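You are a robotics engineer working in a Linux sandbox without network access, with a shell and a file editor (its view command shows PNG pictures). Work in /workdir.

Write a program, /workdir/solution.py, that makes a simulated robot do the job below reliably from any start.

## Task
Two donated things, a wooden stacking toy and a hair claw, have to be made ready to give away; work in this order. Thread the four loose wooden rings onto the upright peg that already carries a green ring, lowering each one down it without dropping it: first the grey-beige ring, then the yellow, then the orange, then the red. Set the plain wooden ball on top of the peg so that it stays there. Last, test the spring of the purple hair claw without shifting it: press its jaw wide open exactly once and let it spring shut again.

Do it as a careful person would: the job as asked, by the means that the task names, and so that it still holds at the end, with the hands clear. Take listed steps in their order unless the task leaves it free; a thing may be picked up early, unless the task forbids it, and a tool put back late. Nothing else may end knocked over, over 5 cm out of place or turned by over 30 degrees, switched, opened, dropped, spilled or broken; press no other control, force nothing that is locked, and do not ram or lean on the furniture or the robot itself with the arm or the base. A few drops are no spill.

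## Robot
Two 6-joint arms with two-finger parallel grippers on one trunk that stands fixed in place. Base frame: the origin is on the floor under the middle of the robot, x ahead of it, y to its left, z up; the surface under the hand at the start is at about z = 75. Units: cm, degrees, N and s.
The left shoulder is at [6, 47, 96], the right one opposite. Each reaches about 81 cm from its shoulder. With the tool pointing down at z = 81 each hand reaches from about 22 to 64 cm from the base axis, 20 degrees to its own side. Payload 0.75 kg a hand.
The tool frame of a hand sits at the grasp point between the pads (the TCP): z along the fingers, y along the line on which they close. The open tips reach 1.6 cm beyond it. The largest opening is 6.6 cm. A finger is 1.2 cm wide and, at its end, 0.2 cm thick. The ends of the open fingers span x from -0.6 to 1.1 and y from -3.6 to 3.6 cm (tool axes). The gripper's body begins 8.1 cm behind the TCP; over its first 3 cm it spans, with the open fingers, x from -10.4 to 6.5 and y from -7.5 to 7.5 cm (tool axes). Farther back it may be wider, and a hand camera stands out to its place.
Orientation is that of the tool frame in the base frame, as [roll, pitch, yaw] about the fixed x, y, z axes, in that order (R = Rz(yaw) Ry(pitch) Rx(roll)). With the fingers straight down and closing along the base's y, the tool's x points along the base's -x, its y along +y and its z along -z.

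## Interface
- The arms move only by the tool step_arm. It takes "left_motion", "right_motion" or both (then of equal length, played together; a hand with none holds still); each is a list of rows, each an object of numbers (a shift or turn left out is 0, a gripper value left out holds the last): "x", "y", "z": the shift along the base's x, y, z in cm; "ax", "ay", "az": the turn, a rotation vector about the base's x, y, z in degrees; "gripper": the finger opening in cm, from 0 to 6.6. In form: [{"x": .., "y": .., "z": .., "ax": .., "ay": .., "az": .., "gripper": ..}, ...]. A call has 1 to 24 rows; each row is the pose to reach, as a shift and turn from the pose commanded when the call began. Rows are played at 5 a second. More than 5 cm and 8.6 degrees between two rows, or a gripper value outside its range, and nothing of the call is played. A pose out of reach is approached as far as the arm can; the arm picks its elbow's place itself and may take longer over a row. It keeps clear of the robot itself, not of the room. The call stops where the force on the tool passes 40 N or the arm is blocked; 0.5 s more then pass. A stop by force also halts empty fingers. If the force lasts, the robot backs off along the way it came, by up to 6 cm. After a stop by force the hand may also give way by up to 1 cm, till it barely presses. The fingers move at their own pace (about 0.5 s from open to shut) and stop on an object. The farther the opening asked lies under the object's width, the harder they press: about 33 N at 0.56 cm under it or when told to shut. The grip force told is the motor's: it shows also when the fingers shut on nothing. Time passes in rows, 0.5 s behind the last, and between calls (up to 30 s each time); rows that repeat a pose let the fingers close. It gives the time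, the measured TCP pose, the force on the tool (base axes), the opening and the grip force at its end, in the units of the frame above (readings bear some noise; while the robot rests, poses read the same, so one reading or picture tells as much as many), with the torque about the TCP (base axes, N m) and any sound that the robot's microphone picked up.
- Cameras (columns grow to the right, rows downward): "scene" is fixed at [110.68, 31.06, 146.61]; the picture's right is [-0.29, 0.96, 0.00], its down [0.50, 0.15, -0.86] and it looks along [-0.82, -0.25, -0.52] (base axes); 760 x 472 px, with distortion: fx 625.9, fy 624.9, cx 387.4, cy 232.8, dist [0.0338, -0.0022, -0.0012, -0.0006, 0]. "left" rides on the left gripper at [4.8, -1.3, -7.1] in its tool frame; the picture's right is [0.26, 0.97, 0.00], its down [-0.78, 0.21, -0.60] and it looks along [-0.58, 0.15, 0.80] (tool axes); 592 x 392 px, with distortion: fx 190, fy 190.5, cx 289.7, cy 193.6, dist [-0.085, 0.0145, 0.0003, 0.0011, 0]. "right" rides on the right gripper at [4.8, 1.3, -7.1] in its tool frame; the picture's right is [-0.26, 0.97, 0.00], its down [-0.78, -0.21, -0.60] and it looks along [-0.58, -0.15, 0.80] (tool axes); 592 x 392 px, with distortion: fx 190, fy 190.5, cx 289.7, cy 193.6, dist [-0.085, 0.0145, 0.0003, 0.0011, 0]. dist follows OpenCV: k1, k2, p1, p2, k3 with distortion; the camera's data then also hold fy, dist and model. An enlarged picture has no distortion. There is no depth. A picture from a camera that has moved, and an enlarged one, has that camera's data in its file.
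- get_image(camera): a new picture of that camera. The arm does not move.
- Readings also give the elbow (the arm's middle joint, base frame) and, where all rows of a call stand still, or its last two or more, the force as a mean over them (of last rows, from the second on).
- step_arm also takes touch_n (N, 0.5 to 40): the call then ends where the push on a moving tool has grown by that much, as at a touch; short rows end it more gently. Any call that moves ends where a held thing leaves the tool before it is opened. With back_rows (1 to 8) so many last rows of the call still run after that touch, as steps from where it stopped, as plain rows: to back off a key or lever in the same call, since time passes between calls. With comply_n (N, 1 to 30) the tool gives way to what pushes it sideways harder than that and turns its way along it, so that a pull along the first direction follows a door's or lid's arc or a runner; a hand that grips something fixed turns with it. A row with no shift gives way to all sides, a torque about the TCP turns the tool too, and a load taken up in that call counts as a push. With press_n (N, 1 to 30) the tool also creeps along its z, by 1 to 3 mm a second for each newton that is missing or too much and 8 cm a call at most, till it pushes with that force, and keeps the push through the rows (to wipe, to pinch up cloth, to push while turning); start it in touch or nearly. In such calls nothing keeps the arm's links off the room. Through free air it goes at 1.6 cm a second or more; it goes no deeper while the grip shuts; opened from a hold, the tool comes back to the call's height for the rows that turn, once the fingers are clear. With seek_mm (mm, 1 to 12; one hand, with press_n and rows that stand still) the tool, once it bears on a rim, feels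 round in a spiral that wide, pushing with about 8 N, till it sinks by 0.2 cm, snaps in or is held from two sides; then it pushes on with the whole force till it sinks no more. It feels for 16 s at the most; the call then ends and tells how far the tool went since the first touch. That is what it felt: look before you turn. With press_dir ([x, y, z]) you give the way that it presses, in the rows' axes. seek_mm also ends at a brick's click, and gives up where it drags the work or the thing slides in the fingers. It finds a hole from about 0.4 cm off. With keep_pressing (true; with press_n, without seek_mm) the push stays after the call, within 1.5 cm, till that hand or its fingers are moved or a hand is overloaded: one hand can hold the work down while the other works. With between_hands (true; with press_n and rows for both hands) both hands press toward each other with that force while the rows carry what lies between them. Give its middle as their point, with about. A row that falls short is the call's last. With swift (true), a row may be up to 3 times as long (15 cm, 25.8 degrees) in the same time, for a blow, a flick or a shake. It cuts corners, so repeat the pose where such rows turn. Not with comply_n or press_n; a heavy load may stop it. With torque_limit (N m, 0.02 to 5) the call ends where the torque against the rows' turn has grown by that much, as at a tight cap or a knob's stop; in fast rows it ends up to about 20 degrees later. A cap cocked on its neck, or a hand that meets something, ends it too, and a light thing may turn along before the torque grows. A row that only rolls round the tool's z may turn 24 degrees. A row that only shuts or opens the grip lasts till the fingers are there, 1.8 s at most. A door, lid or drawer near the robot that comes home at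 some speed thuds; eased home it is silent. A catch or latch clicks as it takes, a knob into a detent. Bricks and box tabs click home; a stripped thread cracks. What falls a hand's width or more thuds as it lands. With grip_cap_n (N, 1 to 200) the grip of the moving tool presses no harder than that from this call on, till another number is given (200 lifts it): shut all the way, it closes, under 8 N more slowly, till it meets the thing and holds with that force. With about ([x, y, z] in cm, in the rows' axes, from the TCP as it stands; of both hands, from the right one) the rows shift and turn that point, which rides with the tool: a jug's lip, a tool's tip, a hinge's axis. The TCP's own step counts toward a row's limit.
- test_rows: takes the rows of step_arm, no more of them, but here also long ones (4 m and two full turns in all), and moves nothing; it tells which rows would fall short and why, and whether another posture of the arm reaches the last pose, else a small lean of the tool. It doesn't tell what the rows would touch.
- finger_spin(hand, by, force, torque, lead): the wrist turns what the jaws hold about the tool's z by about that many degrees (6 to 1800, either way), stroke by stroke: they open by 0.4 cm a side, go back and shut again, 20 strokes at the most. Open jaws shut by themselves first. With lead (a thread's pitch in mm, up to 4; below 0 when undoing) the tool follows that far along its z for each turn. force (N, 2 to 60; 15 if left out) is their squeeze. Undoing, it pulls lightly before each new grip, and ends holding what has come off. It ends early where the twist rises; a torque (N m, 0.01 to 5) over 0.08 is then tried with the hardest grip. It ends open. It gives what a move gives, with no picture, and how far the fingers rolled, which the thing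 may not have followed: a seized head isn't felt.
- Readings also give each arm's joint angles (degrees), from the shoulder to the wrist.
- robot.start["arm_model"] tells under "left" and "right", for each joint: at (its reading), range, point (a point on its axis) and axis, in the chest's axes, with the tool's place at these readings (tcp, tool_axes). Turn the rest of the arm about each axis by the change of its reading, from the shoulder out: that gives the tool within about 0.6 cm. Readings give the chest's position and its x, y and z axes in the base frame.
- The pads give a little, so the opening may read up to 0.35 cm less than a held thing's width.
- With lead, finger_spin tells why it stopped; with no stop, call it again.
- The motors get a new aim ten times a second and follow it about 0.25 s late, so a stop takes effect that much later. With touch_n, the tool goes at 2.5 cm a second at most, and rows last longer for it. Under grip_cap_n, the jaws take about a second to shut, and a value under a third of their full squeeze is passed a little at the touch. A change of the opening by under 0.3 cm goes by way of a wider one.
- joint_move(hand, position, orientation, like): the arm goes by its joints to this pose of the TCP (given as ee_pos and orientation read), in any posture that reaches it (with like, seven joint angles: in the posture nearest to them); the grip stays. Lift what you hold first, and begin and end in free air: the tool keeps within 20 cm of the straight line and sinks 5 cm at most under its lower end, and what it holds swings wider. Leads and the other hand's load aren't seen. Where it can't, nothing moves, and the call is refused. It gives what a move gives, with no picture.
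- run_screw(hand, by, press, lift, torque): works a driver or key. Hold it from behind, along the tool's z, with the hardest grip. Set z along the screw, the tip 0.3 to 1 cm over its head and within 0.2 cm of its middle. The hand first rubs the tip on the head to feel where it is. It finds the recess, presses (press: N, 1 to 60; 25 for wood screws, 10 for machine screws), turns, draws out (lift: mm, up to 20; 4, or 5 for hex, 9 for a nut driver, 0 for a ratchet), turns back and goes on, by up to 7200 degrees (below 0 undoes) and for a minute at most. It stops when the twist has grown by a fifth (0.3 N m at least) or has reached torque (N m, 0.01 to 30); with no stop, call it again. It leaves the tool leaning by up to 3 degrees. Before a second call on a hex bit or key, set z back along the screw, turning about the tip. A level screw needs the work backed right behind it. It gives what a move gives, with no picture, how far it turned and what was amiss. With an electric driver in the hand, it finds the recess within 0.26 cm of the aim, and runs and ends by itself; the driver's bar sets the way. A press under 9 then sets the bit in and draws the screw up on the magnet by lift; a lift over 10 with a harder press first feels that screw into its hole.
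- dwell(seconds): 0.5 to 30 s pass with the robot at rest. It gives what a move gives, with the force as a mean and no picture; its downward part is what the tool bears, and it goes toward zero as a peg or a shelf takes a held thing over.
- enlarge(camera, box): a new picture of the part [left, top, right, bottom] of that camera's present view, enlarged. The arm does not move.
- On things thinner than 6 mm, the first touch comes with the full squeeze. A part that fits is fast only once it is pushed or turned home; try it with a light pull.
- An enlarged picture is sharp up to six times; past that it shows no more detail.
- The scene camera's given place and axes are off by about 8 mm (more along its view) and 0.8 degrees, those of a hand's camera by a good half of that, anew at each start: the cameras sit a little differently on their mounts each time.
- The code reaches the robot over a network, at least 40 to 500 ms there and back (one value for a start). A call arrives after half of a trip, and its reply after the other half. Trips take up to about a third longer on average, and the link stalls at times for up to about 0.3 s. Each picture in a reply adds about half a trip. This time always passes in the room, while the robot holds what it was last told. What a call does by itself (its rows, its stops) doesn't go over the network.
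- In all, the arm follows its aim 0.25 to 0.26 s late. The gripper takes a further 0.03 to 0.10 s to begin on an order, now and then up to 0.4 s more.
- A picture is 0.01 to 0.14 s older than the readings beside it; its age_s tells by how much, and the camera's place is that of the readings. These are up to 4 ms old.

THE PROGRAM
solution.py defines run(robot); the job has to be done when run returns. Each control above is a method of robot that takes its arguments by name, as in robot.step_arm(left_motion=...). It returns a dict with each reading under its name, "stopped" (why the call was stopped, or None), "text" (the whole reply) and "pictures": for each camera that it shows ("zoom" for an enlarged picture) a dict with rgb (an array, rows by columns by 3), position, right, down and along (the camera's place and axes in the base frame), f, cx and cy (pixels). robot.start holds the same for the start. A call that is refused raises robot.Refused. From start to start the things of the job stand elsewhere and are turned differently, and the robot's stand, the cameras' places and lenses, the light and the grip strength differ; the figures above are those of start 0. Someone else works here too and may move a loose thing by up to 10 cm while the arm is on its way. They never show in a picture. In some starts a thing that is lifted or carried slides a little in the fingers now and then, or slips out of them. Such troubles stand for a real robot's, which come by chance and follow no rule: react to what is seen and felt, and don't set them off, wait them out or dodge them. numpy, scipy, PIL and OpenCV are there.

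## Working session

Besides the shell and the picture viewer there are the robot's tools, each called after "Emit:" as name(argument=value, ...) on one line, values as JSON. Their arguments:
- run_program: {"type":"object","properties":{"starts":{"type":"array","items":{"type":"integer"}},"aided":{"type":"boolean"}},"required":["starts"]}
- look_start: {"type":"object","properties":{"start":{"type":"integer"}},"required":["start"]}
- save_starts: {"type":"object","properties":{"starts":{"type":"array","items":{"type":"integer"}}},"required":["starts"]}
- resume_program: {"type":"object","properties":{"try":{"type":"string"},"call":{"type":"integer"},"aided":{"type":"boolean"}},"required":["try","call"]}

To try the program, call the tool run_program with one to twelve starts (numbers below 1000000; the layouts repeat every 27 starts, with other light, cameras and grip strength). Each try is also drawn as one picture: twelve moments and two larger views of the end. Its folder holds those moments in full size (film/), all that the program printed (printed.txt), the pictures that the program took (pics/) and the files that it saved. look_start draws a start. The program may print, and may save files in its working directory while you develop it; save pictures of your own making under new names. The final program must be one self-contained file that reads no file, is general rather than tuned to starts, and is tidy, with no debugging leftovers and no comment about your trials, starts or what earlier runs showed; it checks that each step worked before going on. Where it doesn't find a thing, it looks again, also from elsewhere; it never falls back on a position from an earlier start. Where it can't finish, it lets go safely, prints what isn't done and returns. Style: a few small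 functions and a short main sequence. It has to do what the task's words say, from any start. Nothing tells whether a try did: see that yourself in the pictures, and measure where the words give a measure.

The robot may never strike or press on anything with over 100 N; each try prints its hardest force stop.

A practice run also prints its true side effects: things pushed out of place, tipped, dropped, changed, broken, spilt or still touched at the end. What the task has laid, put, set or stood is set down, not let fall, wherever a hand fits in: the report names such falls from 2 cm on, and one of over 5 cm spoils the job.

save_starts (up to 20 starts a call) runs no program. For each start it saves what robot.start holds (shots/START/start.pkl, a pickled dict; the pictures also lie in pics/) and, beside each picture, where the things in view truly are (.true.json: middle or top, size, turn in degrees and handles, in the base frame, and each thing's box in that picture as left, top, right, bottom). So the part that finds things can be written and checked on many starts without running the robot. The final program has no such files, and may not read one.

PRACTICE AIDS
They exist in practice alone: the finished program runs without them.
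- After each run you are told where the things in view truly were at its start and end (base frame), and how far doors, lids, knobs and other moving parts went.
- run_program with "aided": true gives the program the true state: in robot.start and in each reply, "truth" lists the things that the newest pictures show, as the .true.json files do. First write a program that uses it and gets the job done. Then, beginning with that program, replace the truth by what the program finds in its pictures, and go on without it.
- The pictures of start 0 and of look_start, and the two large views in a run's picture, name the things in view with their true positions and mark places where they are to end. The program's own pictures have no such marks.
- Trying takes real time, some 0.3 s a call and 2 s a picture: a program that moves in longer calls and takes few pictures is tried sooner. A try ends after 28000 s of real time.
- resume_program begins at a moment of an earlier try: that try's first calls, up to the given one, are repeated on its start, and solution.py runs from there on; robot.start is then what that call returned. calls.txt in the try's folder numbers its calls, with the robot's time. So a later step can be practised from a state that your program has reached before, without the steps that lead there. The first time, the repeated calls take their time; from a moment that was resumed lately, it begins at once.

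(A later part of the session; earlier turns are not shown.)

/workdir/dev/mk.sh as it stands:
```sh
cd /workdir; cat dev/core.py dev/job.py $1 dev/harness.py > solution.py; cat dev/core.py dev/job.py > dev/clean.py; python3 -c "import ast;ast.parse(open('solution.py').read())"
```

```bash
cd /workdir && sh dev/mk.sh && wc dev/clean.py && cat dev/core.py
```

```text
  910  5148 44423 dev/clean.py
"""Thread the rings and the ball onto the stacking peg, then test the hair claw's spring.

Things are found by fitting their outlines to pictures. The right hand does the work and is
guided by its own camera, which is calibrated on the fingertips and on the upright peg.
Lengths are in cm, angles in degrees.
"""
from collections import namedtuple
from contextlib import suppress
from itertools import cycle, product

import cv2
import numpy as np
from scipy.spatial.transform import Rotation

UP = np.array([0.0, 0.0, 1.0])
TABLE_Z, CARRY_Z, OPEN = 75.0, 96.5, 6.6
RING_RADIUS = {"grey-beige": 3.2, "yellow": 2.9, "orange": 2.7, "red": 2.45}
RING_HEIGHT, HOLE_RADIUS, BALL_RADIUS, PEG_HEIGHT = 1.85, 0.85, 2.35, 12.6
# How far above the table each thing's origin lies: the peg's tip, the claw's hinge, the others' middle.
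HEIGHT = {"peg": PEG_HEIGHT, **dict.fromkeys(RING_RADIUS, RING_HEIGHT / 2), "ball": 2.2, "claw": 3.1}
# Lowest and highest hue, saturation and brightness, with the table as white.
COLOURS = {"grey-beige": [(28, 0.07, 0.35), (80, 0.38, 1.3)], "green": [(35, 0.04, 0.2), (120, 0.4, 0.98)],
           "yellow": [(40, 0.5, 0.35), (60, 1, 2)], "orange": [(17, 0.5, 0.35), (31, 1, 2)],
           "red": [(2, 0.42, 0.3), (17, 1, 2)], "wood": [(22, 0.2, 0.35), (46, 0.72, 2)],
           "ball": [(26, 0.26, 0.18), (43, 0.75, 2)], "purple": [(235, 0.1, 0.05), (320, 0.8, 1.2)],
           "black": [(0, 0, 0), (360, 1, 0.42)]}
GOOD_MATCH = 0.62
LEANS = range(5, 56, 5)
LOOKOUTS = [(28, -29, 103), (42, -12, 102), (26, -16, 102), (46, -34, 102), (28, -44, 102)]

Part = namedtuple("Part", "points colour hollow loose", defaults=(False, False))


class Failed(Exception):
    """A step that could not be done."""


# ---------------------------------------------------------------- geometry

def norm(vector):
    return float(np.linalg.norm(vector))


def unit(vector):
    return vector / np.linalg.norm(vector, axis=-1, keepdims=True)


def angle(a, b):
    return np.degrees(np.arctan2(norm(np.cross(a, b)), a @ b))


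def turn(vector):
    return Rotation.from_rotvec(vector, degrees=True).as_matrix()


def hand_axes(toward, lean):
    """Fingers down, with their tips swung by `lean` toward a bearing; the camera looks that way."""
    return turn([0, 0, toward]) @ turn([0, -lean, 0]) @ np.diag([-1.0, 1.0, -1.0])


class Pose:
    def __init__(self, pos, axes=np.eye(3)):
        self.pos, self.axes = np.array(pos, float), axes

    def __call__(self, points):
        return np.asarray(points) @ self.axes.T + self.pos

    def __matmul__(self, other):
        return Pose(self(other.pos), self.axes @ other.axes)

    def __add__(self, shift):
        return Pose(self.pos + shift, self.axes)

    def inverse(self):
        return Pose(-self.pos @ self.axes, self.axes.T)

    def moved(self, step):
        """Shifted by step[:3] and turned on the spot by step[3:]."""
        return Pose(self.pos + step[:3], turn(step[3:]) @ self.axes)

    def step_to(self, other):
        return np.r_[other.pos - self.pos, Rotation.from_matrix(other.axes @ self.axes.T).as_rotvec(degrees=True)]


def heading(pose):
    return np.degrees(np.arctan2(-pose.axes[0, 1], pose.axes[1, 1]))


def upright(pose):
    return Pose(pose.pos, turn([0, 0, heading(pose)]))


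def overhead(pose):
    return pose + UP * max(0, CARRY_Z - pose.pos[2])


def poised(hand, height=None, behind=0):
    """The hand drawn up and back, to the carrying height if no other is given, with its camera still on the spot."""
    way = hand.axes @ hand_axes(0, 20)[2]
    return hand + way / way[2] * (height or CARRY_Z - hand.pos[2]) + turn([0, 0, heading(hand)]) @ [-behind, 0, 0]


# ---------------------------------------------------------------- shapes: lists of convex parts, the uppermost first

def lathe(radius, low, high, rounding):
    """Surface points of an upright cylinder with rounded edges."""
    around = np.linspace(0, 2 * np.pi, 96, endpoint=False)
    arc = np.linspace(0, np.pi / 2, 1 + int(12 * rounding ** 0.5))
    radii, rise = radius - rounding * (1 - np.cos(arc)), rounding * (1 - np.sin(arc))
    return np.concatenate([np.c_[r * np.cos(around), r * np.sin(around), np.full(96, z)]
                           for r, z in zip(np.r_[radii, radii], np.r_[low + rise, high - rise])])


def ring_shape(name):
    half = RING_HEIGHT / 2
    return [Part(lathe(HOLE_RADIUS, half, half, 0), name, hollow=True),
            Part(lathe(RING_RADIUS[name], -half, half, 0.56), name)]


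def seat(count):
    """The top of the stack, from the peg's tip, with so many rings above the green one."""
    return 1.8 + (1 + count) * RING_HEIGHT - PEG_HEIGHT


def peg_shape(stacked):
    """The peg, from its tip, with these things above the green ring. They have play on it."""
    discs = [(3.4, "green")] + [(RING_RADIUS[name], name) for name in stacked if name != "ball"]
    rings = [Part(lathe(radius, seat(i - 1), seat(i), 0.56), colour, loose=True) for i, (radius, colour) in enumerate(discs)]
    level = seat(len(discs) - 1)
    top = Part(lathe(0.6, level - 0.3, 0, 0.38), "wood")
    if "ball" in stacked:
        top = Part(BALL_SHAPE[0].points + (level + HEIGHT["ball"]) * UP, "wood")
    return [top, *rings[::-1], Part(lathe(3.6, -PEG_HEIGHT, seat(-1), 0.56), "green")]


def finger_shape(width, length):
    """The last `length` cm of both fingers, in the tool frame."""
    tip = np.array([[-0.1, -0.01, 1.6], [0.864, -0.01, 1.6], [0.864, 0.23, 1.6], [-0.1, 0.23, 1.6]])
    flare = np.array([[-0.337, 0.089, -1], [0.209, 0.089, -1], [0.209, 0.412, -1], [-0.337, 0.412, -1]])
    finger = np.r_[tip, tip + length * flare] + [0, width / 2, 0]
    return [Part(finger * [1, side, 1], "black") for side in (1, -1)]


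def claw_shape():
    """The shut claw as one lump, from the middle of its hinge, which runs along y."""
    bends = np.array([(1.57, 4.08, -0.5), (2.05, 4.08, -1.6), (1.56, 4.08, -2.66), (0.3, 4.08, -2.8)])
    rib = (bends[:, None] + lathe(0.27, -0.27, 0.27, 0.27)[::13]).reshape(-1, 3)
    quarter = np.r_[rib, [(0.52, 4.47, 0.22), (0.52, 4.47, -0.22), (1.25, 2, 1.17), (1.1, 2, 1.3)]]
    return [Part(np.concatenate([quarter * [x, y, 1] for x in (1, -1) for y in (1, -1)]), "purple")]


CLAW_SHAPE = claw_shape()
BALL_SHAPE = [Part(lathe(BALL_RADIUS, -BALL_RADIUS, BALL_RADIUS, BALL_RADIUS), "ball")]
# Balls (x, y, z, radius) that cover the open hand, in the tool frame.
HAND_BULK = np.array([(x, side * y, z, r) for side in (1, -1) for x, y, z, r in
                      [(0.4, 3.4, 1.2, 0.5), (0.3, 3.9, -0.5, 1), (0.2, 4.5, -2.5, 1.6), (0, 5.1, -4.5, 2.3),
                       (0, 5.1, -7, 2.2), (0, 5.5, -10, 2.8), (0, 2, -10, 3.3)]]
                     + [(5.4, 1.4, -7.9, 1.7), (-7.5, 0, -12.5, 3.8), (0, 0, -15, 3.5)])


# ---------------------------------------------------------------- seeing

def table_colour(rgb):
    pixels = rgb[::3, ::3].reshape(-1, 3).astype(np.float32)
    pale = pixels[pixels.min(1) > np.maximum(0.62 * pixels.max(1), 55)]
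    if len(pale) < 100:
        return np.float32([200, 200, 200])
    return np.median(pale[pale.sum(1) >= np.percentile(pale.sum(1), 30)], axis=0)


def sample(image, pixels):
    flat = pixels.reshape(len(pixels), -1, 2).astype(np.float32)
    values = cv2.remap(image, flat, None, cv2.INTER_LINEAR, borderMode=cv2.BORDER_REPLICATE)
    return values.reshape(pixels.shape[:-1] + image.shape[2:])


class View:
    """A picture, the pose of its camera and the parts that stand in the way."""

    def __init__(self, picture, pose, tint, in_front=()):
        self.pose = pose
        self.focal = np.array([picture["f"], picture.get("fy", picture["f"])])
        self.centre = np.array([picture["cx"], picture["cy"]])
        self.rgb = picture["rgb"]
        if "dist" in picture:
            lens = np.r_[np.c_[np.diag(self.focal), self.centre], [UP]]
            self.rgb = cv2.undistort(self.rgb, lens, np.array(picture["dist"], float))
        white = tint * table_colour(self.rgb).sum() / tint.sum()
        balanced = cv2.GaussianBlur(self.rgb.astype(np.float32), (0, 0), 0.7) / white
        self.hsv = cv2.cvtColor(balanced, cv2.COLOR_RGB2HSV)
        self.lab = cv2.cvtColor(0.75 * balanced, cv2.COLOR_RGB2Lab) * np.float32([1, 1.5, 1.5])
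        self.masks = {name: cv2.inRange(self.hsv, *np.array(limits, float)) / np.float32(255)
                      for name, limits in COLOURS.items()}
        self.hidden = np.ones(self.rgb.shape[:2], np.uint8)
        self.hidden[4:-4, 4:-4] = 0
        for points in in_front:
            self.cover(self.hidden, points)
        self.fill_claw()

    def fill_claw(self):
        """Paint over the gaps between the claw's teeth, so that it has one plain outline."""
        mask = cv2.medianBlur(np.uint8(self.masks["purple"]) & (1 - self.hidden), 3)
        mask = cv2.morphologyEx(mask, cv2.MORPH_CLOSE, np.ones((3, 3)))
        for patch in cv2.findContours(mask, cv2.RETR_EXTERNAL, cv2.CHAIN_APPROX_SIMPLE)[0]:
            if cv2.contourArea(patch) > 250:
                cv2.fillConvexPoly(self.masks["purple"], cv2.convexHull(patch), 1)
                cv2.fillConvexPoly(self.lab, cv2.convexHull(patch), (30, 40, -40))

    def project(self, points):
        local = self.pose.inverse()(points)
        return local[..., :2] / np.maximum(local[..., 2:], 0.5) * self.focal + self.centre

    def scale(self, place):
        """Pixels to the centimetre at this place."""
        return self.focal[0] / norm(place - self.pose.pos)

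    def cover(self, mask, points):
        hull = cv2.convexHull(np.round(self.project(points)).astype(np.int32))
        cv2.fillConvexPoly(mask, hull, 1)
        cv2.polylines(mask, [hull], True, 1, 4)

    def outline(self, shape, pose):
        """Points along the shape's outline: place, outward normal in the picture, part, whether in sight."""
        covered, found = np.zeros_like(self.hidden), []
        for index, part in enumerate(shape):
            points = pose(part.points)
            hull = cv2.convexHull(self.project(points).astype(np.float32), returnPoints=False)[:, 0]
            corners = points[np.r_[hull, hull[0]]]
            sides = np.diff(self.project(corners), axis=0) + 1e-9
            run = np.r_[0, np.cumsum(np.hypot(*sides.T))]
            stops = np.linspace(0, run[-1], int(np.clip(run[-1] / 4, 20, 100)), endpoint=False)
            places = np.stack([np.interp(stops, run, column) for column in corners.T], axis=1)
            normals = unit(sides[np.searchsorted(run, stops, "right") - 1, ::-1]) * [1, -1]
            free = sample(covered, self.project(places)) == 0
            found.append((places[free], normals[free] * (-1 if part.hollow else 1), np.full(free.sum(), index)))
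            if not part.hollow:
                self.cover(covered, points)
        places, normals, parts = (np.concatenate(column) for column in zip(*found))
        return places, normals, parts, sample(self.hidden, self.project(places)) == 0

    def likeness(self, shape, pose, steps, margin, unseen=0.25):
        """For each step from the pose: how well the right colour ends within `margin` of the outline."""
        places, normals, parts, _ = self.outline(shape, pose)
        moved = (places - pose.pos) @ turn(steps[:, 3:]).transpose(0, 2, 1) + (pose.pos + steps[:, :3])[:, None]
        pixels = self.project(moved)
        across = normals * max(1.5, margin * self.scale(places.mean(0)))
        contrast = np.linalg.norm(sample(self.lab, pixels - across) - sample(self.lab, pixels + across), axis=2)
        score = np.minimum(contrast / 14, 1)
        for index in np.unique(parts):
            score[:, parts == index] *= sample(self.masks[shape[index].colour], (pixels - across)[:, parts == index])
        return np.nanmean(np.where(sample(self.hidden, pixels), unseen, score), axis=1)

    def search(self, shape, pose, spread):
        """The likeliest pose within about `spread` of this one, by ever narrower sampling."""
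        random, covariance = np.random.default_rng(0), np.diag(spread ** 2)
        for margin in (0.5, 0.45, 0.35, 0.25, 0.18, 0.12, 0.08):
            steps = random.multivariate_normal(np.zeros(6), covariance, 1200)
            steps[:200] *= 0.3
            best = steps[np.argsort(-self.likeness(shape, pose, steps, margin))[:30]]
            pose, covariance = pose.moved(best[0]), np.cov(best.T) + np.diag((0.03 * spread) ** 2)
        return pose

    def edges(self, pixels, normals, colours, reach):
        """How far along each normal the colour ends at a clear edge, and whether there is one."""
        offsets = np.arange(-reach - 1.5, reach + 1.6, 0.5)
        lines = pixels[:, None] + offsets[:, None] * normals[:, None]
        along = (normals[:, ::-1] * [1, -1])[:, None]
        profile = sum(sample(self.lab, lines + shift * along) for shift in (-1, 0, 1)) / 3
        slope = np.linalg.norm(profile[:, 4:] - profile[:, :-4], axis=2)
        before, here, after, offsets = slope[:, :-2], slope[:, 1:-1], slope[:, 2:], offsets[3:-3]
        peaks = here * (here >= before) * (here >= after) * np.exp(-0.5 * (offsets / reach) ** 2)
        for colour in set(colours):
            peaks[colours == colour] *= 0.4 + 0.6 * sample(self.masks[colour], lines[colours == colour, :-6])
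        exact = offsets + 0.25 * (after - before) / np.maximum(2 * here - before - after, 1e-6)
        chosen = np.arange(len(pixels)), peaks.argmax(1)
        return exact[chosen], here[chosen] * (peaks[chosen] > 0) > 1.5

    def refine(self, shape, pose, expected, spread):
        """Lay the outline on the picture's edges. Gives the pose and the share of the outline that agrees."""
        colours = np.array([part.colour for part in shape])
        plays = np.zeros((len(shape), 2))  # how far each part lies off the shape's axis
        prior = np.r_[spread, np.repeat([0.06 if part.loose else 1e-4 for part in shape], 2)] ** -2
        for reach in np.geomspace(max(5, 0.2 * self.scale(pose.pos)), 2, 7).clip(2.5):
            shifted = [part._replace(points=part.points + [*play, 0]) for part, play in zip(shape, plays)]
            places, normals, parts, seen = self.outline(shifted, pose)
            if seen.sum() < np.clip(0.3 * len(seen), 12, 40):
                return pose, 0.0
            places, normals, parts = places[seen], normals[seen], parts[seen]
            pixels, local = self.project(places), pose.inverse()(places)
            gaps, clear = self.edges(pixels, normals, colours[parts], reach)
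            slopes = np.stack([((self.project(pose.moved(step)(local)) - pixels) * normals).sum(1) * 1e3
                               for step in np.eye(6) * 1e-3], axis=1)
            slopes = np.hstack([slopes] + [slopes[:, :2] * (parts == i)[:, None] for i in range(len(shape))])
            step, back = np.zeros(len(prior)), np.r_[pose.step_to(expected), -plays.ravel()]
            for _ in range(6):
                weights = clear / (1 + ((gaps - slopes @ step) * 6 / reach) ** 2)
                step = np.linalg.solve(slopes.T * weights @ slopes + np.diag(prior), slopes.T * weights @ gaps + prior * back)
            pose, plays = pose.moved(step[:6]), plays + step[6:].reshape(-1, 2)
        agree = clear & (abs(gaps - slopes @ step) < max(1, 0.03 * self.scale(pose.pos)))
        return pose, float(agree.mean())

    def match(self, shape, expected, shift, tilt=3):
        """The shape's best pose within about `shift` of the expected one, and how well it matches (0 to 1)."""
        tilt = 0.01 if shape is BALL_SHAPE else tilt
        spread = np.r_[np.broadcast_to(shift, 3), tilt, tilt, 15 if shape is CLAW_SHAPE else 0.01]
        best = expected, 0.0
        for scope in (0, [1, 1, 0.3, 0.3, 0.3, 1], 1):
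            guess = self.search(shape, expected, spread * scope) if scope else expected
            pose, share = self.refine(shape, guess, expected, spread)
            if share:
                score = (2 * share + self.likeness(shape, pose, np.zeros((1, 6)), 0.25, np.nan)[0]) / 3
                best = max(best, (pose, score), key=lambda match: match[1])
            if best[1] > 0.95:
                break
        return best

    def fit(self, shape, expected, shift, least=GOOD_MATCH):
        """The shape's pose near the expected one, or None where the picture does not show it."""
        pose, score = self.match(shape, expected, shift)
        return pose if score > least else None

    def find(self, shape, height):
        """Search the whole table within reach for a shape whose origin lies `height` above it."""
        grid = np.arange(-4, 4, 0.4)
        steps = np.array([(x, y, 0, 0, 0, 0) for x in grid for y in grid])
        spots = []
        for x, y, yaw in product(range(18, 76, 8), range(-54, 20, 8), (0, 45, 90, 135) if shape is CLAW_SHAPE else (0,)):
            cell = Pose([x, y, TABLE_Z + height], turn([0, 0, yaw]))
            if sample(self.masks[shape[0].colour] * (1 - self.hidden), self.project(cell.pos + steps[:, :3])).any():
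                scores = self.likeness(shape, cell, steps, 0.45)
                spots.append((scores.max(), cell.moved(steps[scores.argmax()])))
        for score, spot in sorted(spots, key=lambda spot: -spot[0])[:3]:
            pose = self.fit(shape, spot, 0.6, 0.8 if shape is BALL_SHAPE else 0.7) if score > 0.4 else None
            if pose:
                return pose
        return None


# ---------------------------------------------------------------- moving

class Arm:
    """One arm: its pose, its camera and moves that make up for the friction in its joints."""

    def __init__(self, robot, side):
        self.robot, self.side, self.reading = robot, side, robot.start
        model = robot.start["arm_model"][side]
        joints = np.array([model["point"][i] for i in (1, 3, 5)] + [model["tcp"]])
        self.shoulder = joints[0] + robot.start["chest position"]
        self.links = np.linalg.norm(np.diff(joints, axis=0), axis=1)
        self.stoop = angle(joints[1] - joints[0], UP) + model["range"][1][1] - model["at"][1]  # the upper arm's limit
        self.skew = np.eye(3)  # turns the hand's axes as read into the true ones
        self.lens = robot.start["pictures"][side]
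        self.tint = table_colour(self.lens["rgb"])
        self.mount = self.pose.inverse() @ camera_pose(self.lens)

    @property
    def pose(self):
        axes = Rotation.from_euler("xyz", self.reading[self.side + "_orientation"], degrees=True).as_matrix()
        return Pose(self.reading[self.side + "_ee_pos"], self.skew @ axes)

    @property
    def width(self):
        return self.reading[self.side + "_width"]

    def bearing(self, place):
        return np.degrees(np.arctan2(*(place - self.shoulder)[1::-1]))

    def twist(self, pose):
        """How far the hand at this pose is turned from facing away from the shoulder."""
        return (heading(pose) - self.bearing(pose.pos) + 180) % 360 - 180

    def joints(self, pose):
        """A point on each joint's axis, and those axes, with the hand at this pose."""
        upper, fore, hand = self.links
        fingers = self.skew.T @ pose.axes[:, 2]
        wrist = pose.pos - hand * fingers
        span, outward = norm(wrist - self.shoulder), unit(wrist - self.shoulder)
        level = unit(np.cross(UP, outward))
        along = (span ** 2 + upper ** 2 - fore ** 2) / (2 * span)
        elbow = self.shoulder + along * outward + max(upper ** 2 - along ** 2, 4) ** 0.5 * np.cross(outward, level)
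        forearm = unit(wrist - elbow)
        return (np.array([self.shoulder, self.shoulder, elbow, wrist, wrist, wrist]),
                np.array([UP, level, level, forearm, unit(np.cross(forearm, fingers)), fingers]))

    def strain(self, pose):
        """Zero for an easy pose; more with the arm stretched or the wrist straight; infinite out of reach."""
        points, axes = self.joints(pose)
        slack = min(self.links[:2].sum() - norm(points[3] - self.shoulder),
                    (self.stoop - angle(points[2] - self.shoulder, UP)) * 0.7)
        bend = angle(axes[3], axes[5])
        if slack < 1 or not 15 < bend < 120 or angle(axes[2], axes[4]) > 110 or angle(axes[4], pose.axes[:, 1]) > 155:
            return np.inf
        return max(0, 3.5 - slack) + max(0, 35 - bend) / 6

    def jacobian(self, pose):
        points, axes = self.joints(pose)
        return np.r_[np.radians(np.cross(axes, pose.pos - points)).T, axes.T]

    def turns(self, pose, step):
        """How far each joint turns for this step."""
        return np.linalg.lstsq(self.jacobian(pose), step, rcond=None)[0]

    def lead(self, pose, step, less):
        """How far the command has to run ahead for the joints to follow this step."""
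        levers = np.hypot(*(pose.pos - self.joints(pose)[0]).T[:2])
        play = (np.array([0.12, 0.019 * levers[1], 0.014 * levers[2], 0.15, 0.1, 0]) - less).clip(0)
        return self.jacobian(pose) @ (play * np.clip(self.turns(pose, step) / 0.1, -1, 1))

    def rows(self, steps):
        return [dict(zip(("x", "y", "z", "ax", "ay", "az"), map(float, (*step[:3], *step[3:] @ self.skew)))) for step in steps]

    def command(self, control, **arguments):
        try:
            self.reading = control(**arguments)
        except self.robot.Refused as refusal:
            raise Failed(f"a move was refused: {refusal}") from refusal
        if self.reading["stopped"]:
            raise Failed(f"the arm was stopped: {self.reading['stopped']}")

    def play(self, steps, widths=()):
        rows = self.rows(steps)
        for row, width in zip(rows, widths):
            row["gripper"] = float(width)
        self.command(self.robot.step_arm, **{self.side + "_motion": rows})

    def move(self, goal, pace=2.5, less=0):
        """Go straight to the goal at `pace` cm a row, with each joint's lead cut by `less`."""
        start = self.pose
        step = start.step_to(goal)
        count = int(max(norm(step[:3]) / pace, norm(step[3:]) / 5.5)) + 1
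        if count > 19:
            self.move(start.moved(step / 2), pace)
            self.move(goal, pace * 1.1)
        else:
            parts = np.outer(np.minimum(np.arange(1, count + 4) / count, 1), step)
            leads = np.array([np.zeros(6)] + [self.lead(start.moved(part), step, less) for part in parts])
            self.play([*(parts + (leads[:-1] + leads[1:]) / 2), step])

    def settle(self, goal, within=0.07, pace=1.0):
        """Move, and correct until the readings are that near the goal (twice that in height)."""
        less, before = 0, 0
        for _ in range(7):
            start = self.pose
            step = start.step_to(goal)
            if norm(step[:3] * [1, 1, 0.5]) < within:
                return
            turns = self.turns(start, step)
            less, before = less + np.minimum(0.3 * abs(turns), 0.07) * (turns * before < 0), turns
            self.move(goal, pace, less)
            if norm(step[:3]) > max(0.5, 7 * norm(self.pose.pos - start.pos)):
                raise Failed("the hand is held back")
        if norm(goal.pos - self.pose.pos) > within + 0.4:
            raise Failed("the hand does not come to rest at its place")

    def rise(self):
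        if self.pose.pos[2] < CARRY_Z - 1.5:
            self.move(overhead(self.pose), 1.5)

    def travel(self, goal):
        """Go up, then across to above the goal, by the joints and with the wrist bent the usual way."""
        self.rise()
        orientation = Rotation.from_matrix(self.skew.T @ goal.axes).as_euler("xyz", degrees=True)
        self.command(self.robot.joint_move, hand=self.side, position=overhead(goal).pos.tolist(),
                     orientation=orientation.tolist(), like=[float(self.bearing(goal.pos)), 0, 0, 100, 0, 60, 0])

    def meets_body(self, path, margin):
        """Ask the robot whether the arm would meet its body on this path, or within `margin` of the end."""
        beyond = [path[-1] + margin * np.array([x, y, -0.7]) for x, y in product((-1, 1), repeat=2)]
        rows = self.rows([self.pose.step_to(pose) for pose in path + beyond])
        with suppress(self.robot.Refused):
            return "body" in self.robot.test_rows(**{self.side + "_motion": rows})["text"]
        return False

    def grip(self, width, rows=1):
        widths = np.r_[np.linspace(self.width, width, rows + 1)[1:], [width] * 3].clip(0, OPEN)
        self.play(np.zeros((len(widths), 6)), widths)

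    def picture(self, points=None):
        """A picture from the hand's camera, enlarged around these points if any are given."""
        if points is None:
            return self.robot.get_image(camera=self.side)["pictures"][self.side]
        return enlarged(self.robot, self.side, self.pose @ self.mount, points)

    def look(self, points=None):
        fingers = [self.pose(part.points) for part in finger_shape(self.width, 6)]
        return View(self.picture(points), self.pose @ self.mount, self.tint, fingers)


def camera_pose(picture):
    axes = np.array([picture["right"], picture["down"], picture["along"]]).T
    return Pose(picture["position"], Rotation.from_matrix(axes).as_matrix())


def extent(shape, pose, margin):
    """Points all round a shape, up to `margin` outside it."""
    points = pose(np.concatenate([part.points[::17] for part in shape]))
    return (points[:, None] + margin * np.r_[np.eye(3), -np.eye(3)]).reshape(-1, 3)


def enlarged(robot, camera, pose, points):
    lens = robot.start["pictures"][camera]
    local, size = pose.inverse()(points), np.array(lens["rgb"].shape[1::-1])
    pixels = local[:, :2] / np.maximum(local[:, 2:], 1) * lens["f"] + [lens["cx"], lens["cy"]]
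    low = np.clip(pixels.min(0), 0, size - 60)
    box = np.r_[low, np.clip(pixels.max(0), low + 60, size)]
    return robot.enlarge(camera=camera, box=[int(edge) for edge in box])["pictures"]["zoom"]
```

```bash
cd /workdir && cat dev/job.py
```

```text
# ---------------------------------------------------------------- knowing where things are

class Table:
    """Where each thing was last seen, what is on the peg and what is in the hand."""

    def __init__(self, robot, arm):
        self.robot, self.arm = robot, arm
        self.places, self.stacked, self.in_hand = {}, [], None
        self.tried = []  # the hand's poses at things so far
        self.lens = robot.start["pictures"]["scene"]
        self.offset = np.zeros(3)  # from where the fixed camera sees a thing to where the hand's camera does
        self.views = self.look_around()

    def shape(self, name):
        if name == "peg":
            return peg_shape(self.stacked)
        return {"ball": BALL_SHAPE, "claw": CLAW_SHAPE}.get(name) or ring_shape(name)

    def scene(self):
        corners = np.array([(x, y, TABLE_Z + 3) for x in (16, 70) for y in (-52, 14)])
        picture = enlarged(self.robot, "scene", camera_pose(self.lens), corners)
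        return View(picture, camera_pose(self.lens) + self.offset, table_colour(self.lens["rgb"]))

    def look_around(self):
        """Views of the table without end: by turns from the fixed camera and from the hand at the next lookout."""
        for place in cycle(np.array(LOOKOUTS)):
            yield self.scene()
            with suppress(Failed):
                self.arm.travel(Pose(place, hand_axes(self.arm.bearing(place), 12)))
            yield self.arm.look()

    def survey(self, view, names=HEIGHT):
        """Note where the view shows the things. True if any of them is at a new place."""
        moved = False
        for name in names:
            if name in self.stacked or name == self.in_hand:
                continue
            shape, known = self.shape(name), self.places.get(name)
            pose = known and view.fit(shape, known, 0.8) or view.find(shape, HEIGHT[name])
            if pose and not (known and norm(pose.pos - known.pos) < 2):
                self.places[name], moved = upright(pose), True
            for part in shape if pose else ():
                view.cover(view.hidden, pose(part.points))
        return moved

    def locate(self, name):
        """The thing's pose. If that is not known, search for it."""
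        for _ in range(2 * len(LOOKOUTS)):
            if name not in self.places:
                self.survey(next(self.views))
        if name not in self.places:
            raise Failed(f"cannot find the {label(name)}")
        return self.places[name]

    def see(self, name, shift, view=None):
        """Measure a thing with the hand's camera, within about `shift` of where it was last seen."""
        shape, expected = self.shape(name), self.places.pop(name)
        view = view or self.arm.look(extent(shape, expected, 0.5 + 1.5 * shift))
        pose = view.fit(shape, upright(expected), shift)
        if not pose:
            raise Failed(f"the {label(name)} is not where it was")
        self.places[name] = pose
        return pose

    def blocks(self, name):
        """A thing's bulk as upright blocks: half width, half length, radius added to both, and height."""
        if name == "peg":
            top = (0, 0, BALL_RADIUS, PEG_HEIGHT + 3) if "ball" in self.stacked else (0, 0, 0.6, PEG_HEIGHT)
            return [top, (0, 0, 3.6, PEG_HEIGHT + seat(len(self.stacked)))]
        if name == "claw":
            return [(2.3, 4.5, 0, 3.2), (1.3, 2, 0, 4.4)]
        return [(0, 0, RING_RADIUS.get(name, BALL_RADIUS), 2 * HEIGHT[name])]

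    def clearance(self, hand, skip):
        """The gap between the hand at this pose and the nearest thing."""
        gaps = [np.inf]
        for name, pose in self.places.items():
            balls = upright(pose).inverse()(hand(HAND_BULK[:, :3])) + HEIGHT[name] * UP
            for *half, radius, top in self.blocks(name) if name != skip else ():
                aside = np.hypot(*(abs(balls[:, :2]) - half).clip(0).T) - radius
                gaps.append(min(np.hypot(aside.clip(0), (balls[:, 2] - top).clip(0)) - HAND_BULK[:, 3]))
        return min(gaps)

    def easiest(self, name, paths):
        """Of these paths of the hand to a thing, one within easy reach, clear of other things and not tried in vain."""
        def cost(path):
            goal, strain = path[-1], max(map(self.arm.strain, path))
            if strain == np.inf:
                return strain
            crowding = max(0, 3 - min(self.clearance(hand, name) for hand in path[1:])) ** 2
            repeats = sum(norm(goal.step_to(hand) / [3, 3, 3, 20, 20, 20]) < 1 for hand in self.tried)
            return strain + crowding + repeats + abs(angle(goal.axes[:, 2], -UP) - 20) / 10 + abs(self.arm.twist(goal)) / 100

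        costs = np.array([cost(path) for path in paths])
        for margin, index in product((1, 0), np.argsort(costs)[:np.isfinite(costs).sum()]):
            if not self.arm.meets_body(paths[index], margin):
                return paths[index]
        raise Failed(f"the {label(name)} is out of reach")


def label(name):
    return name + " ring" if name in RING_RADIUS else name


# ---------------------------------------------------------------- the job

class Job:
    def __init__(self, robot):
        self.robot, self.arm = robot, Arm(robot, "right")
        self.table = Table(robot, self.arm)
        self.held = None  # the pose, in the tool frame, of the thing in the hand
        self.sources = {}  # for each thing taken up: the hand's pose then, and the height of the surface
        self.offers = 0  # how often the thing was brought to the peg with the present grip

    def prepare(self):
        left = Arm(self.robot, "left")
        left.reading = self.arm.reading
        if left.pose.pos[1] < 35:
            left.move(Pose([38, 46, 108], hand_axes(0, 0)))
        self.face_peg(4, 14, 12)
        self.calibrate_mount()
        self.table.see("peg", 3)
        self.face_peg(1, 8, 20)
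        self.calibrate_skew()

    def face_peg(self, behind, above, lean):
        tip = self.table.locate("peg").pos
        toward = self.arm.bearing(tip)
        self.arm.travel(Pose(tip + turn([0, 0, toward]) @ [-behind, 0, above], hand_axes(toward, lean)))

    def calibrate_mount(self):
        """Find where the camera sits on the hand from the fingertips in its picture."""
        arm, spread = self.arm, np.array([0.6, 0.6, 0.7, 0.4, 0.4, 0.4])
        tips = arm.pose([(1.5, -4.6, 1.6), (1.5, 4.6, 1.6), (-1.5, 0, 1.6), (-1.5, -4.6, 1.6)])
        view = View(arm.picture(tips), arm.mount, arm.tint)
        shape, nominal = finger_shape(OPEN, 4), Pose([0, 0, 0])
        pose, share = view.refine(shape, view.search(shape, nominal, spread), nominal, spread)
        if share < 0.5:
            raise Failed("cannot make out the fingertips")
        arm.mount = pose.inverse() @ arm.mount

    def calibrate_skew(self):
        """Find how the hand is truly turned, from the upright peg seen at both ends of a sideways move."""
        arm, table, middle, seen = self.arm, self.table, self.arm.pose, []
        for side, shift in ((-5, 2), (5, 1)):
            arm.move(middle + side * middle.axes[:, 1])
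            seen.append((arm.pose.pos, table.see("peg", shift)))
        (here, first), (there, second) = seen
        apparent = (first.pos - here) - (second.pos - there)
        axis = unit(first.axes[:, 2] + second.axes[:, 2])
        fix, _ = Rotation.align_vectors([UP, unit(there - here)], [axis, unit(apparent)], [5, 1])
        if norm(fix.apply(apparent) - (there - here)) > 1.5 or fix.magnitude() > np.radians(14):
            raise Failed("two views of the peg disagree")
        arm.skew = fix.as_matrix() @ arm.skew
        table.places["peg"] = peg = Pose(there + fix.apply(second.pos - there))
        from_afar = table.scene().fit(table.shape("peg"), peg, [2, 2, 0.1])
        if from_afar:
            table.offset += peg.pos - from_afar.pos
            table.places = {"peg": peg}

    def straddle(self, name, choices, hand_at, behind=0):
        """Bring the open fingers round a thing: down to `behind` it, then forward, looking all the way.

        `choices` gives the possible axes of the hand for the thing's pose, `hand_at` the hand's pose for both.
        """
        arm, table = self.arm, self.table

        def path(pose, axes):
            goal = hand_at(pose, axes)
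            return [poised(goal), *(poised(goal, height, behind) for height in (6, 2.4, 0.4)), goal]

        for _ in range(3):
            pose = table.locate(name)
            start, *_, goal = table.easiest(name, [path(pose, axes) for axes in choices(pose)])
            arm.travel(start)
            if not table.survey(table.scene()):
                break
        table.tried.append(goal)
        for stage, shift, within, pace in ((1, 2, 0.5, 2), (2, 0.6, 0.2, 1.5), (3, 0.3, 0.25, 0.5), (4, 0.3, 0.12, 0.5)):
            arm.settle(path(table.see(name, shift), goal.axes)[stage], within, pace)
        if norm(hand_at(table.see(name, 0.3), goal.axes).pos - arm.pose.pos) > 0.4:
            raise Failed(f"the {label(name)} is not between the fingers")

    def pick(self, name):
        arm, table = self.arm, self.table

        def choices(pose):
            return [hand_axes(arm.bearing(pose.pos) + twist, lean) for twist in range(-150, 151, 10) for lean in LEANS]

        def grasp(pose, axes):
            depth = 0.6 if name == "ball" else 1.6 + (0.7 + 0.414 * axes[2, 0]) / axes[2, 2]
            return Pose(pose.pos - axes @ [0.45, 0, depth], axes)

        barely_fits = OPEN - 2 * RING_RADIUS.get(name, BALL_RADIUS) < 0.5
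        self.straddle(name, choices, grasp, 2 if barely_fits else 0)
        pose = table.places.pop(name)
        table.in_hand, self.sources[name], self.offers = name, (arm.pose, pose.pos[2] - HEIGHT[name]), 0
        arm.grip(0, rows=6)
        self.held = arm.pose.inverse() @ pose
        self.held.pos[1] = 0
        self.check_grip()
        arm.move(poised(arm.pose), 1.5)
        self.check_grip()

    def holds(self):
        name = self.table.in_hand
        return name and -0.8 < self.arm.width - 2 * RING_RADIUS.get(name, BALL_RADIUS) < 0.1

    def check_grip(self):
        if not self.holds():
            raise Failed(f"the {label(self.table.in_hand)} is not in the hand")

    def let_go(self):
        self.table.in_hand = None
        if self.arm.width < OPEN - 0.05:
            self.arm.grip(OPEN)
        self.arm.rise()

    def put_back(self):
        """Set the thing in the hand down where it was taken from."""
        name = self.table.in_hand
        hand, surface = self.sources[name]
        hand += (surface - (hand @ self.held)(self.table.shape(name)[-1].points)[:, 2].min()) * UP
        self.arm.travel(poised(hand))
        self.arm.settle(poised(hand, 2), 0.3, 2)
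        self.arm.move(hand + 0.1 * UP, 0.5)
        self.let_go()

    def lean(self):
        """The hand's lean that holds the thing level."""
        up = self.held.axes[:, 2]
        return np.degrees(np.arctan2(-up[0], -up[2]))

    def over_peg(self, toward, gap, ahead=0):
        """The hand's pose that holds the thing level, its underside `gap` above the peg's tip and `ahead` beyond."""
        name, peg, roll = self.table.in_hand, self.table.places["peg"], np.degrees(np.arcsin(self.held.axes[1, 2]))
        if not -10 < self.lean() < 62 or abs(roll) > 20:
            raise Failed(f"the {label(name)} sits askew in the hand")
        axes = turn([0, 0, toward]) @ turn([roll, 0, 0]) @ hand_axes(0, self.lean())
        place = peg(min(gap, 0) * UP) + turn([0, 0, toward]) @ [ahead - 0.1, 0, max(gap, 0)]
        return Pose(place - axes @ self.held(-HEIGHT[name] * UP), axes)

    def path_to_peg(self, toward):
        """The hand's poses for a far and a near look at the peg, then with the thing over its tip and on the stack."""
        extra, near = self.lean() - 25, 2 if self.table.in_hand == "ball" else 3
        stops = (6, -0.33 * extra), (2, near - 0.08 * extra), (0.6, 0), (seat(len(self.table.stacked)), 0)
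        return [self.over_peg(toward, gap, ahead) for gap, ahead in stops]

    def heading_at_peg(self):
        """The straightest heading at which the arm can take the thing all the way down the peg."""
        bearing = self.arm.bearing(self.table.locate("peg").pos)
        for twist in sorted(range(-90, 91, 10), key=abs):
            path = self.path_to_peg(bearing + twist)
            if max(map(self.arm.strain, path)) < np.inf and not self.arm.meets_body(path, 0.5):
                return bearing + twist
        raise Failed("the peg is out of reach")

    def look_past_load(self, margin):
        """Measure the thing in the hand, which may have slid. Gives a view of the peg beyond it."""
        arm, table = self.arm, self.table
        self.check_grip()
        shape, expected = table.shape(table.in_hand), arm.pose @ self.held
        view = arm.look(np.r_[extent(shape, expected, 1.5), extent(table.shape("peg"), table.places["peg"], margin)])
        pose, score = view.match(shape, expected, 0.3)
        if score < 0.9:
            slid, better = view.match(shape, expected, 0.7, tilt=14)
            if better > score + 0.07:
                pose, score = slid, better
        if score < 0.7:
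            raise Failed(f"cannot make out the {label(table.in_hand)} in the hand")
        self.held = arm.pose.inverse() @ pose
        view.cover(view.hidden, pose(shape[-1].points))
        return view

    def align(self, toward):
        """Bring the hole of the thing in the hand just above the tip of the peg."""
        self.arm.travel(self.path_to_peg(toward)[0])
        for stage, shift, within in ((1, 1.2, 0.3), (2, 0.3, 0.07)):
            self.table.see("peg", shift, self.look_past_load(0.5 + shift))
            self.arm.settle(self.path_to_peg(toward)[stage], within)
        self.follow_peg()
        self.arm.settle(self.path_to_peg(toward)[2], 0.13)

    def follow_peg(self):
        """Measure the peg again from close by, where most of it may be hidden."""
        table = self.table
        peg = self.look_past_load(0.8).fit(table.shape("peg"), table.places["peg"], 0.2)
        if not peg and table.survey(table.scene(), ["peg"]):
            raise Failed("the peg was moved")
        return peg or table.places["peg"]

    def lower(self, toward):
        """Put the thing over the peg's tip and guide it down to just above the stack."""
        arm, table = self.arm, self.table

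        def sink(gap):
            for leeway in (0.85, 0.6):
                goal = self.over_peg(toward, gap)
                arm.move(goal, 0.5)
                short = arm.pose.pos[2] - goal.pos[2]
                if short > leeway:
                    raise Failed(f"the {label(table.in_hand)} does not go down the peg")
                if short < 0.4:
                    return

        rest = seat(len(table.stacked)) + 0.25
        for gap in np.linspace(-1, rest, int((-1 - rest) / 2.8) + 2):
            sink(gap)
            table.places["peg"] = self.follow_peg()

    def is_seated(self, name, trust=0):
        """Look whether the upright stack is better matched with this thing on top than without, give or take `trust`."""
        arm, table = self.arm, self.table
        self.face_peg(4, 8, 18)
        peg, shapes = upright(table.places["peg"]), (table.shape("peg"), peg_shape(table.stacked + [name]))
        view = arm.look(extent(shapes[1], peg, 2))
        matches = [view.match(shape, peg, 1) for shape in shapes]
        if max(score for _, score in matches) < GOOD_MATCH:
            del table.places["peg"]
            raise Failed("the peg is not where it was")
        without, with_it = (score - angle(pose.axes[:, 2], UP) / 50 for pose, score in matches)
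        if with_it + trust > without:
            table.places["peg"] = matches[1][0]
            table.stacked.append(name)
        return name in table.stacked

    def stack(self, name):
        """Put a thing on the peg, going on from wherever an earlier attempt left it."""
        if self.holds() and self.offers >= 2:
            self.put_back()
        if not self.holds():
            self.let_go()
            if name in self.sources and self.is_seated(name):
                return
            self.pick(name)
        self.offers += 1
        toward = self.heading_at_peg()
        self.align(toward)
        self.lower(toward)
        self.let_go()
        if not self.is_seated(name, 0.05):
            raise Failed(f"the {label(name)} is not on the peg")

    def straddle_claw(self):
        """Put the fingertips on either side of the claw's wings, just above the hinge."""
        def choices(claw):
            return [hand_axes(heading(claw) + side, lean) for side in (90, -90) for lean in LEANS]

        def pinch(claw, axes):
            axes = turn([0, 0, (heading(claw) - heading(Pose(claw.pos, axes))) % 180 - 90]) @ axes
            return Pose(claw.pos + (0.55 - 0.46 * axes[2, 0]) * UP - axes @ [0.4, 0, 1.6], axes)

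        self.let_go()
        self.straddle("claw", choices, pinch)
        self.arm.grip(3.6)

    def test_claw(self):
        """Squeeze the wings together once, and let them go. The squeeze is never repeated."""
        arm, table = self.arm, self.table
        persist(self.straddle_claw)
        before = table.places["claw"]
        arm.grip(0)
        squeezed = arm.width
        arm.grip(OPEN, rows=9)
        after = table.see("claw", 0.6)
        self.let_go()
        if not 0.6 < squeezed < 1.3:
            raise Failed("the claw's jaw was not held wide open")
        if norm(after.pos - before.pos) > 1:
            raise Failed("the claw has shifted")

    def withdraw(self):
        """Leave nothing in the hand, and the hand clear of the table."""
        if self.holds():
            self.put_back()
        self.let_go()


def persist(step, *arguments):
    """Do a step, and take it up again where it goes wrong."""
    for left in range(7, -1, -1):
        try:
            return step(*arguments)
        except Failed as trouble:
            if not left:
                raise
            print(f"Trying again: {trouble}.")


def run(robot):
    job = Job(robot)
    order = [*RING_RADIUS, "ball"]
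    try:
        persist(job.prepare)
        for name in order:
            persist(job.stack, name)
        job.test_claw()
    except Failed as trouble:
        left = [f"putting the {label(name)} on the peg" for name in order if name not in job.table.stacked]
        print(f"Not done: {', '.join(left + ['testing the claw'])} ({trouble}).")
        with suppress(Failed):
            persist(job.withdraw)
```

```bash
cd /workdir && cat dev/x_drop.py; cat dev/o.sh; grep -n -i -B14 -A8 "held back" runs/024_start33/printed.txt | cut -c1-220
```

```text
# dev only: exercise the recovery code by opening the fingers on purpose
_done=set()
_align=Job.align; _lower=Job.lower; _hap=Job.heading_at_peg; _fp=Job.follow_peg
def _hap2(self):
    n=self.table.in_hand
    if n=='grey-beige' and n not in _done:
        _done.add(n); self.arm.move(poised(self.sources[n][0],6)); self.arm.grip(OPEN); self.arm.grip(0); self.arm.rise()
    if n=='orange' and n not in _done:
        _done.add(n); self.offers=2; raise Failed('test put back')
    if n=='ball' and n not in _done:
        _done.add(n); self.arm.move(poised(self.sources[n][0],4)); self.arm.grip(OPEN); self.arm.rise(); self.arm.grip(0)
    return _hap(self)
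Job.heading_at_peg=_hap2
def _fp2(self):
    n=self.table.in_hand
    if n=='yellow' and n not in _done and self.arm.pose.pos[2]<87:
        _done.add(n); self.arm.grip(OPEN)
    return _fp(self)
Job.follow_peg=_fp2
def _al2(self,t):
    n=self.table.in_hand
    if n=='red' and n not in _done:
        _done.add(n); self.arm.grip(OPEN); self.arm.grip(0)
    return _align(self,t)
Job.align=_al2
# usage: o.sh run pattern  (compact log)
grep -E "$2" runs/$1/out.txt | sed -E 's/ +/ /g; s/\[ /[/g; s/ \]/]/g; s/(^|[^0-9])0\./\1./g; s/share //; s/like //' | cut -c1-${3:-150}
1:Trying again: the hand is held back.
```

```bash
cd /workdir && cat dev/harness.py; cat dev/mk.sh; awk 'length>120 {print FILENAME": "FNR": "length}' dev/clean.py; python3 -m pyflakes dev/clean.py
```

```text
# ======================= development harness =======================
import pickle as _pk, time as _tm, traceback as _tb, sys as _sys
np.set_printoptions(precision=2,suppress=True,linewidth=200)
_LOG=[]; _OUT=[]; _IMS=[]; _ST={'truth':{},'t':0}
def _say(*a): _OUT.append(f"{len(_LOG)-1:3d} {_ST['t']:5.0f}s "+' '.join(str(x) for x in a))
def _things(r):
    out={}
    for t in r.get('truth') or []:
        n=t['name']
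        if n=='stacking ring': n=min({'green':6.8,'grey-beige':6.4,'yellow':5.8,'orange':5.4,'red':4.9}.items(),key=lambda kv:abs(kv[1]-max(t['size'])))[0]
        out[{'stacking peg':'peg','wooden ball':'ball'}.get(n,n)]=t
    return out
class _Rec:
    def __init__(s,r): s._r=r; s.start=r.start; s.Refused=r.Refused; _LOG.append(('start',{},r.start)); _ST['truth']=_things(r.start)
    def __getattr__(s,n):
        f=getattr(s._r,n)
        def g(**k):
            r=f(**k); _LOG.append((n,k,r)); _ST['t']=r.get('time',_ST['t'])
            if r.get('pictures'): _ST['truth']=_things(r)
            ex=[l for l in r['text'].split('\n') if not l.startswith(('left_','right_','chest','time','right joints allow','left joints allow','taken','stops so far')) and 'times;' not in l]
            if ex or r.get('stopped'): _say('!!',r.get('stopped'),ex)
            return r
        return g
def _name(shape):
    c=shape[0].colour
    return {'wood':'peg','purple':'claw'}.get(c,c)
_FITS=[]; _init=View.__init__
def _ini(self,picture,pose,tint,in_front=()):
    _init(self,picture,pose,tint,in_front); self._src=(sum(len(r.get('pictures',{}))>0 for n,k,r in _LOG[1:]),{a:b for a,b in picture.items() if a!='rgb'},(pose.pos,pose.axes),tint,int(picture['rgb'].sum()))
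View.__init__=_ini
_refine=View.refine
def _ref(self,*a,**k):
    out=_refine(self,*a,**k); _ST.setdefault('ref',[]).append(out); return out
View.refine=_ref
_fit=View.match
def _ft(self,shape,expected,*a,**k):
    _ST['ref']=[]; res=_fit(self,shape,expected,*a,**k); n=_name(shape); t=_ST['truth'].get(n); e=''; true=None
    p,share=next((r for r in _ST['ref'] if r[0] is res[0]),(expected,0)); out=res[1]>GOOD_MATCH
    if t: true=np.array(t['centre'])+[0,0,6.3*(n=='peg')]; e=f"err {p.pos-true} true {t['centre']} tilt {t.get('tilt')}"
    if n=='claw' and 'hair claw jaw' in _ST['truth']: t=_ST['truth']['hair claw jaw']; true=np.array(t['pivot']); e=f"err {p.pos-true} true {t['pivot']} {t['axis']} now {t['now']}"
    lk=self.likeness(shape,p,np.zeros((1,6)),.25,np.nan)[0] if share else 0; d=expected.step_to(p)
    _say(f"  fit#{len(_IMS)} {n} share {share:.2f} like {lk:.2f} {'ok' if out else 'NO'} d {d[:3]} {d[3:].round(1)} {e}")
    im=self.rgb[...,::-1].copy(); pl,_,_,seen=self.outline(shape,p)
    for u,s in zip(self.project(pl),seen): cv2.circle(im,tuple(int(round(np.clip(v,-1e4,1e4))) for v in u),1,(0,255,0) if s else (255,0,255),-1)
    cv2.putText(im,f'#{len(_IMS)} c{len(_LOG)-1} {n} {share:.2f} {lk:.2f}',(4,im.shape[0]-8),0,.8,(0,0,255),2)
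    _FITS.append(dict(src=self._src,hidden=cv2.imencode('.png',self.hidden)[1],name=n,parts=len(shape),expected=(expected.pos,expected.axes),a=a,k=k,true=true,got=(p.pos,p.axes),share=share,score=res[1],ball=shape[0].points[:,2].max()>2.5,ok=bool(out),by=[f.name for f in _tb.extract_stack()[-9:-1] if f.name!='g']))
    _IMS.append(cv2.imencode('.jpg',im)[1])
    return res
View.match=_ft
def _trace(cls,n):
    f=getattr(cls,n)
    def g(self,*a,**k):
        _say('>',n,*[x for x in a if isinstance(x,(str,int,float,list))]); r=f(self,*a,**k); arm=getattr(self,'arm',self)
        _say('<',n,(r.pos if isinstance(r,Pose) else r),'at',arm.pose.pos,'lean',round(angle(arm.pose.axes[:,2],-UP)),'w',arm.width); return r
    setattr(cls,n,g)
for _n in ['survey','pick','align','lower','calibrate_mount','calibrate_skew','test_claw','put_back','is_seated','let_go']:
    for _c in (Job,Table):
        if hasattr(_c,_n): _trace(_c,_n)
import builtins as _bi
def print(*a): _say('PRINT',*a); _bi.print(*a)
_move=Arm.move
def _mv(self,goal,*a,**k):
    d=goal.pos-self.pose.pos; r=_move(self,goal,*a,**k); _say('    mv',d,'miss',self.pose.pos-goal.pos,'F',self.reading[self.side+'_wrist_force'],'w',self.width); return r
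Arm.move=_mv
_grip=Arm.grip
def _gr(self,*a,**k):
    _grip(self,*a,**k); _say('    grip',a,self.width,self.reading['right_finger_force'],self.pose.pos)
Arm.grip=_gr
_run=run
def run(robot):
    t=_tm.process_time()
    try: _run(_Rec(robot))
    except Exception: _say(_tb.format_exc()); _bi.print(_tb.format_exc()[-100:])
    finally:
        _say('cpu',_tm.process_time()-t)
        open('out.txt','w').write('\n'.join(_OUT)+'\n'); _pk.dump(_IMS,open('ims.pkl','wb')); _pk.dump(_FITS,open('fits.pkl','wb'))
        if type(robot).__name__!='Replay':
            for i,(n,k,r) in enumerate(_LOG): _LOG[i]=(n,k,{**r,'pictures':{c:{a:b for a,b in p.items() if a!='rgb'} for c,p in r.get('pictures',{}).items()}})
            _pk.dump(_LOG,open('log.pkl','wb'))
cd /workdir; cat dev/core.py dev/job.py $1 dev/harness.py > solution.py; cat dev/core.py dev/job.py > dev/clean.py; python3 -c "import ast;ast.parse(open('solution.py').read())"
dev/clean.py: 128: 125
dev/clean.py: 297: 126
dev/clean.py: 327: 121
dev/clean.py: 410: 127
dev/clean.py: 600: 125
dev/clean.py: 687: 121
dev/clean.py: 820: 121
python3.13: No module named pyflakes
```

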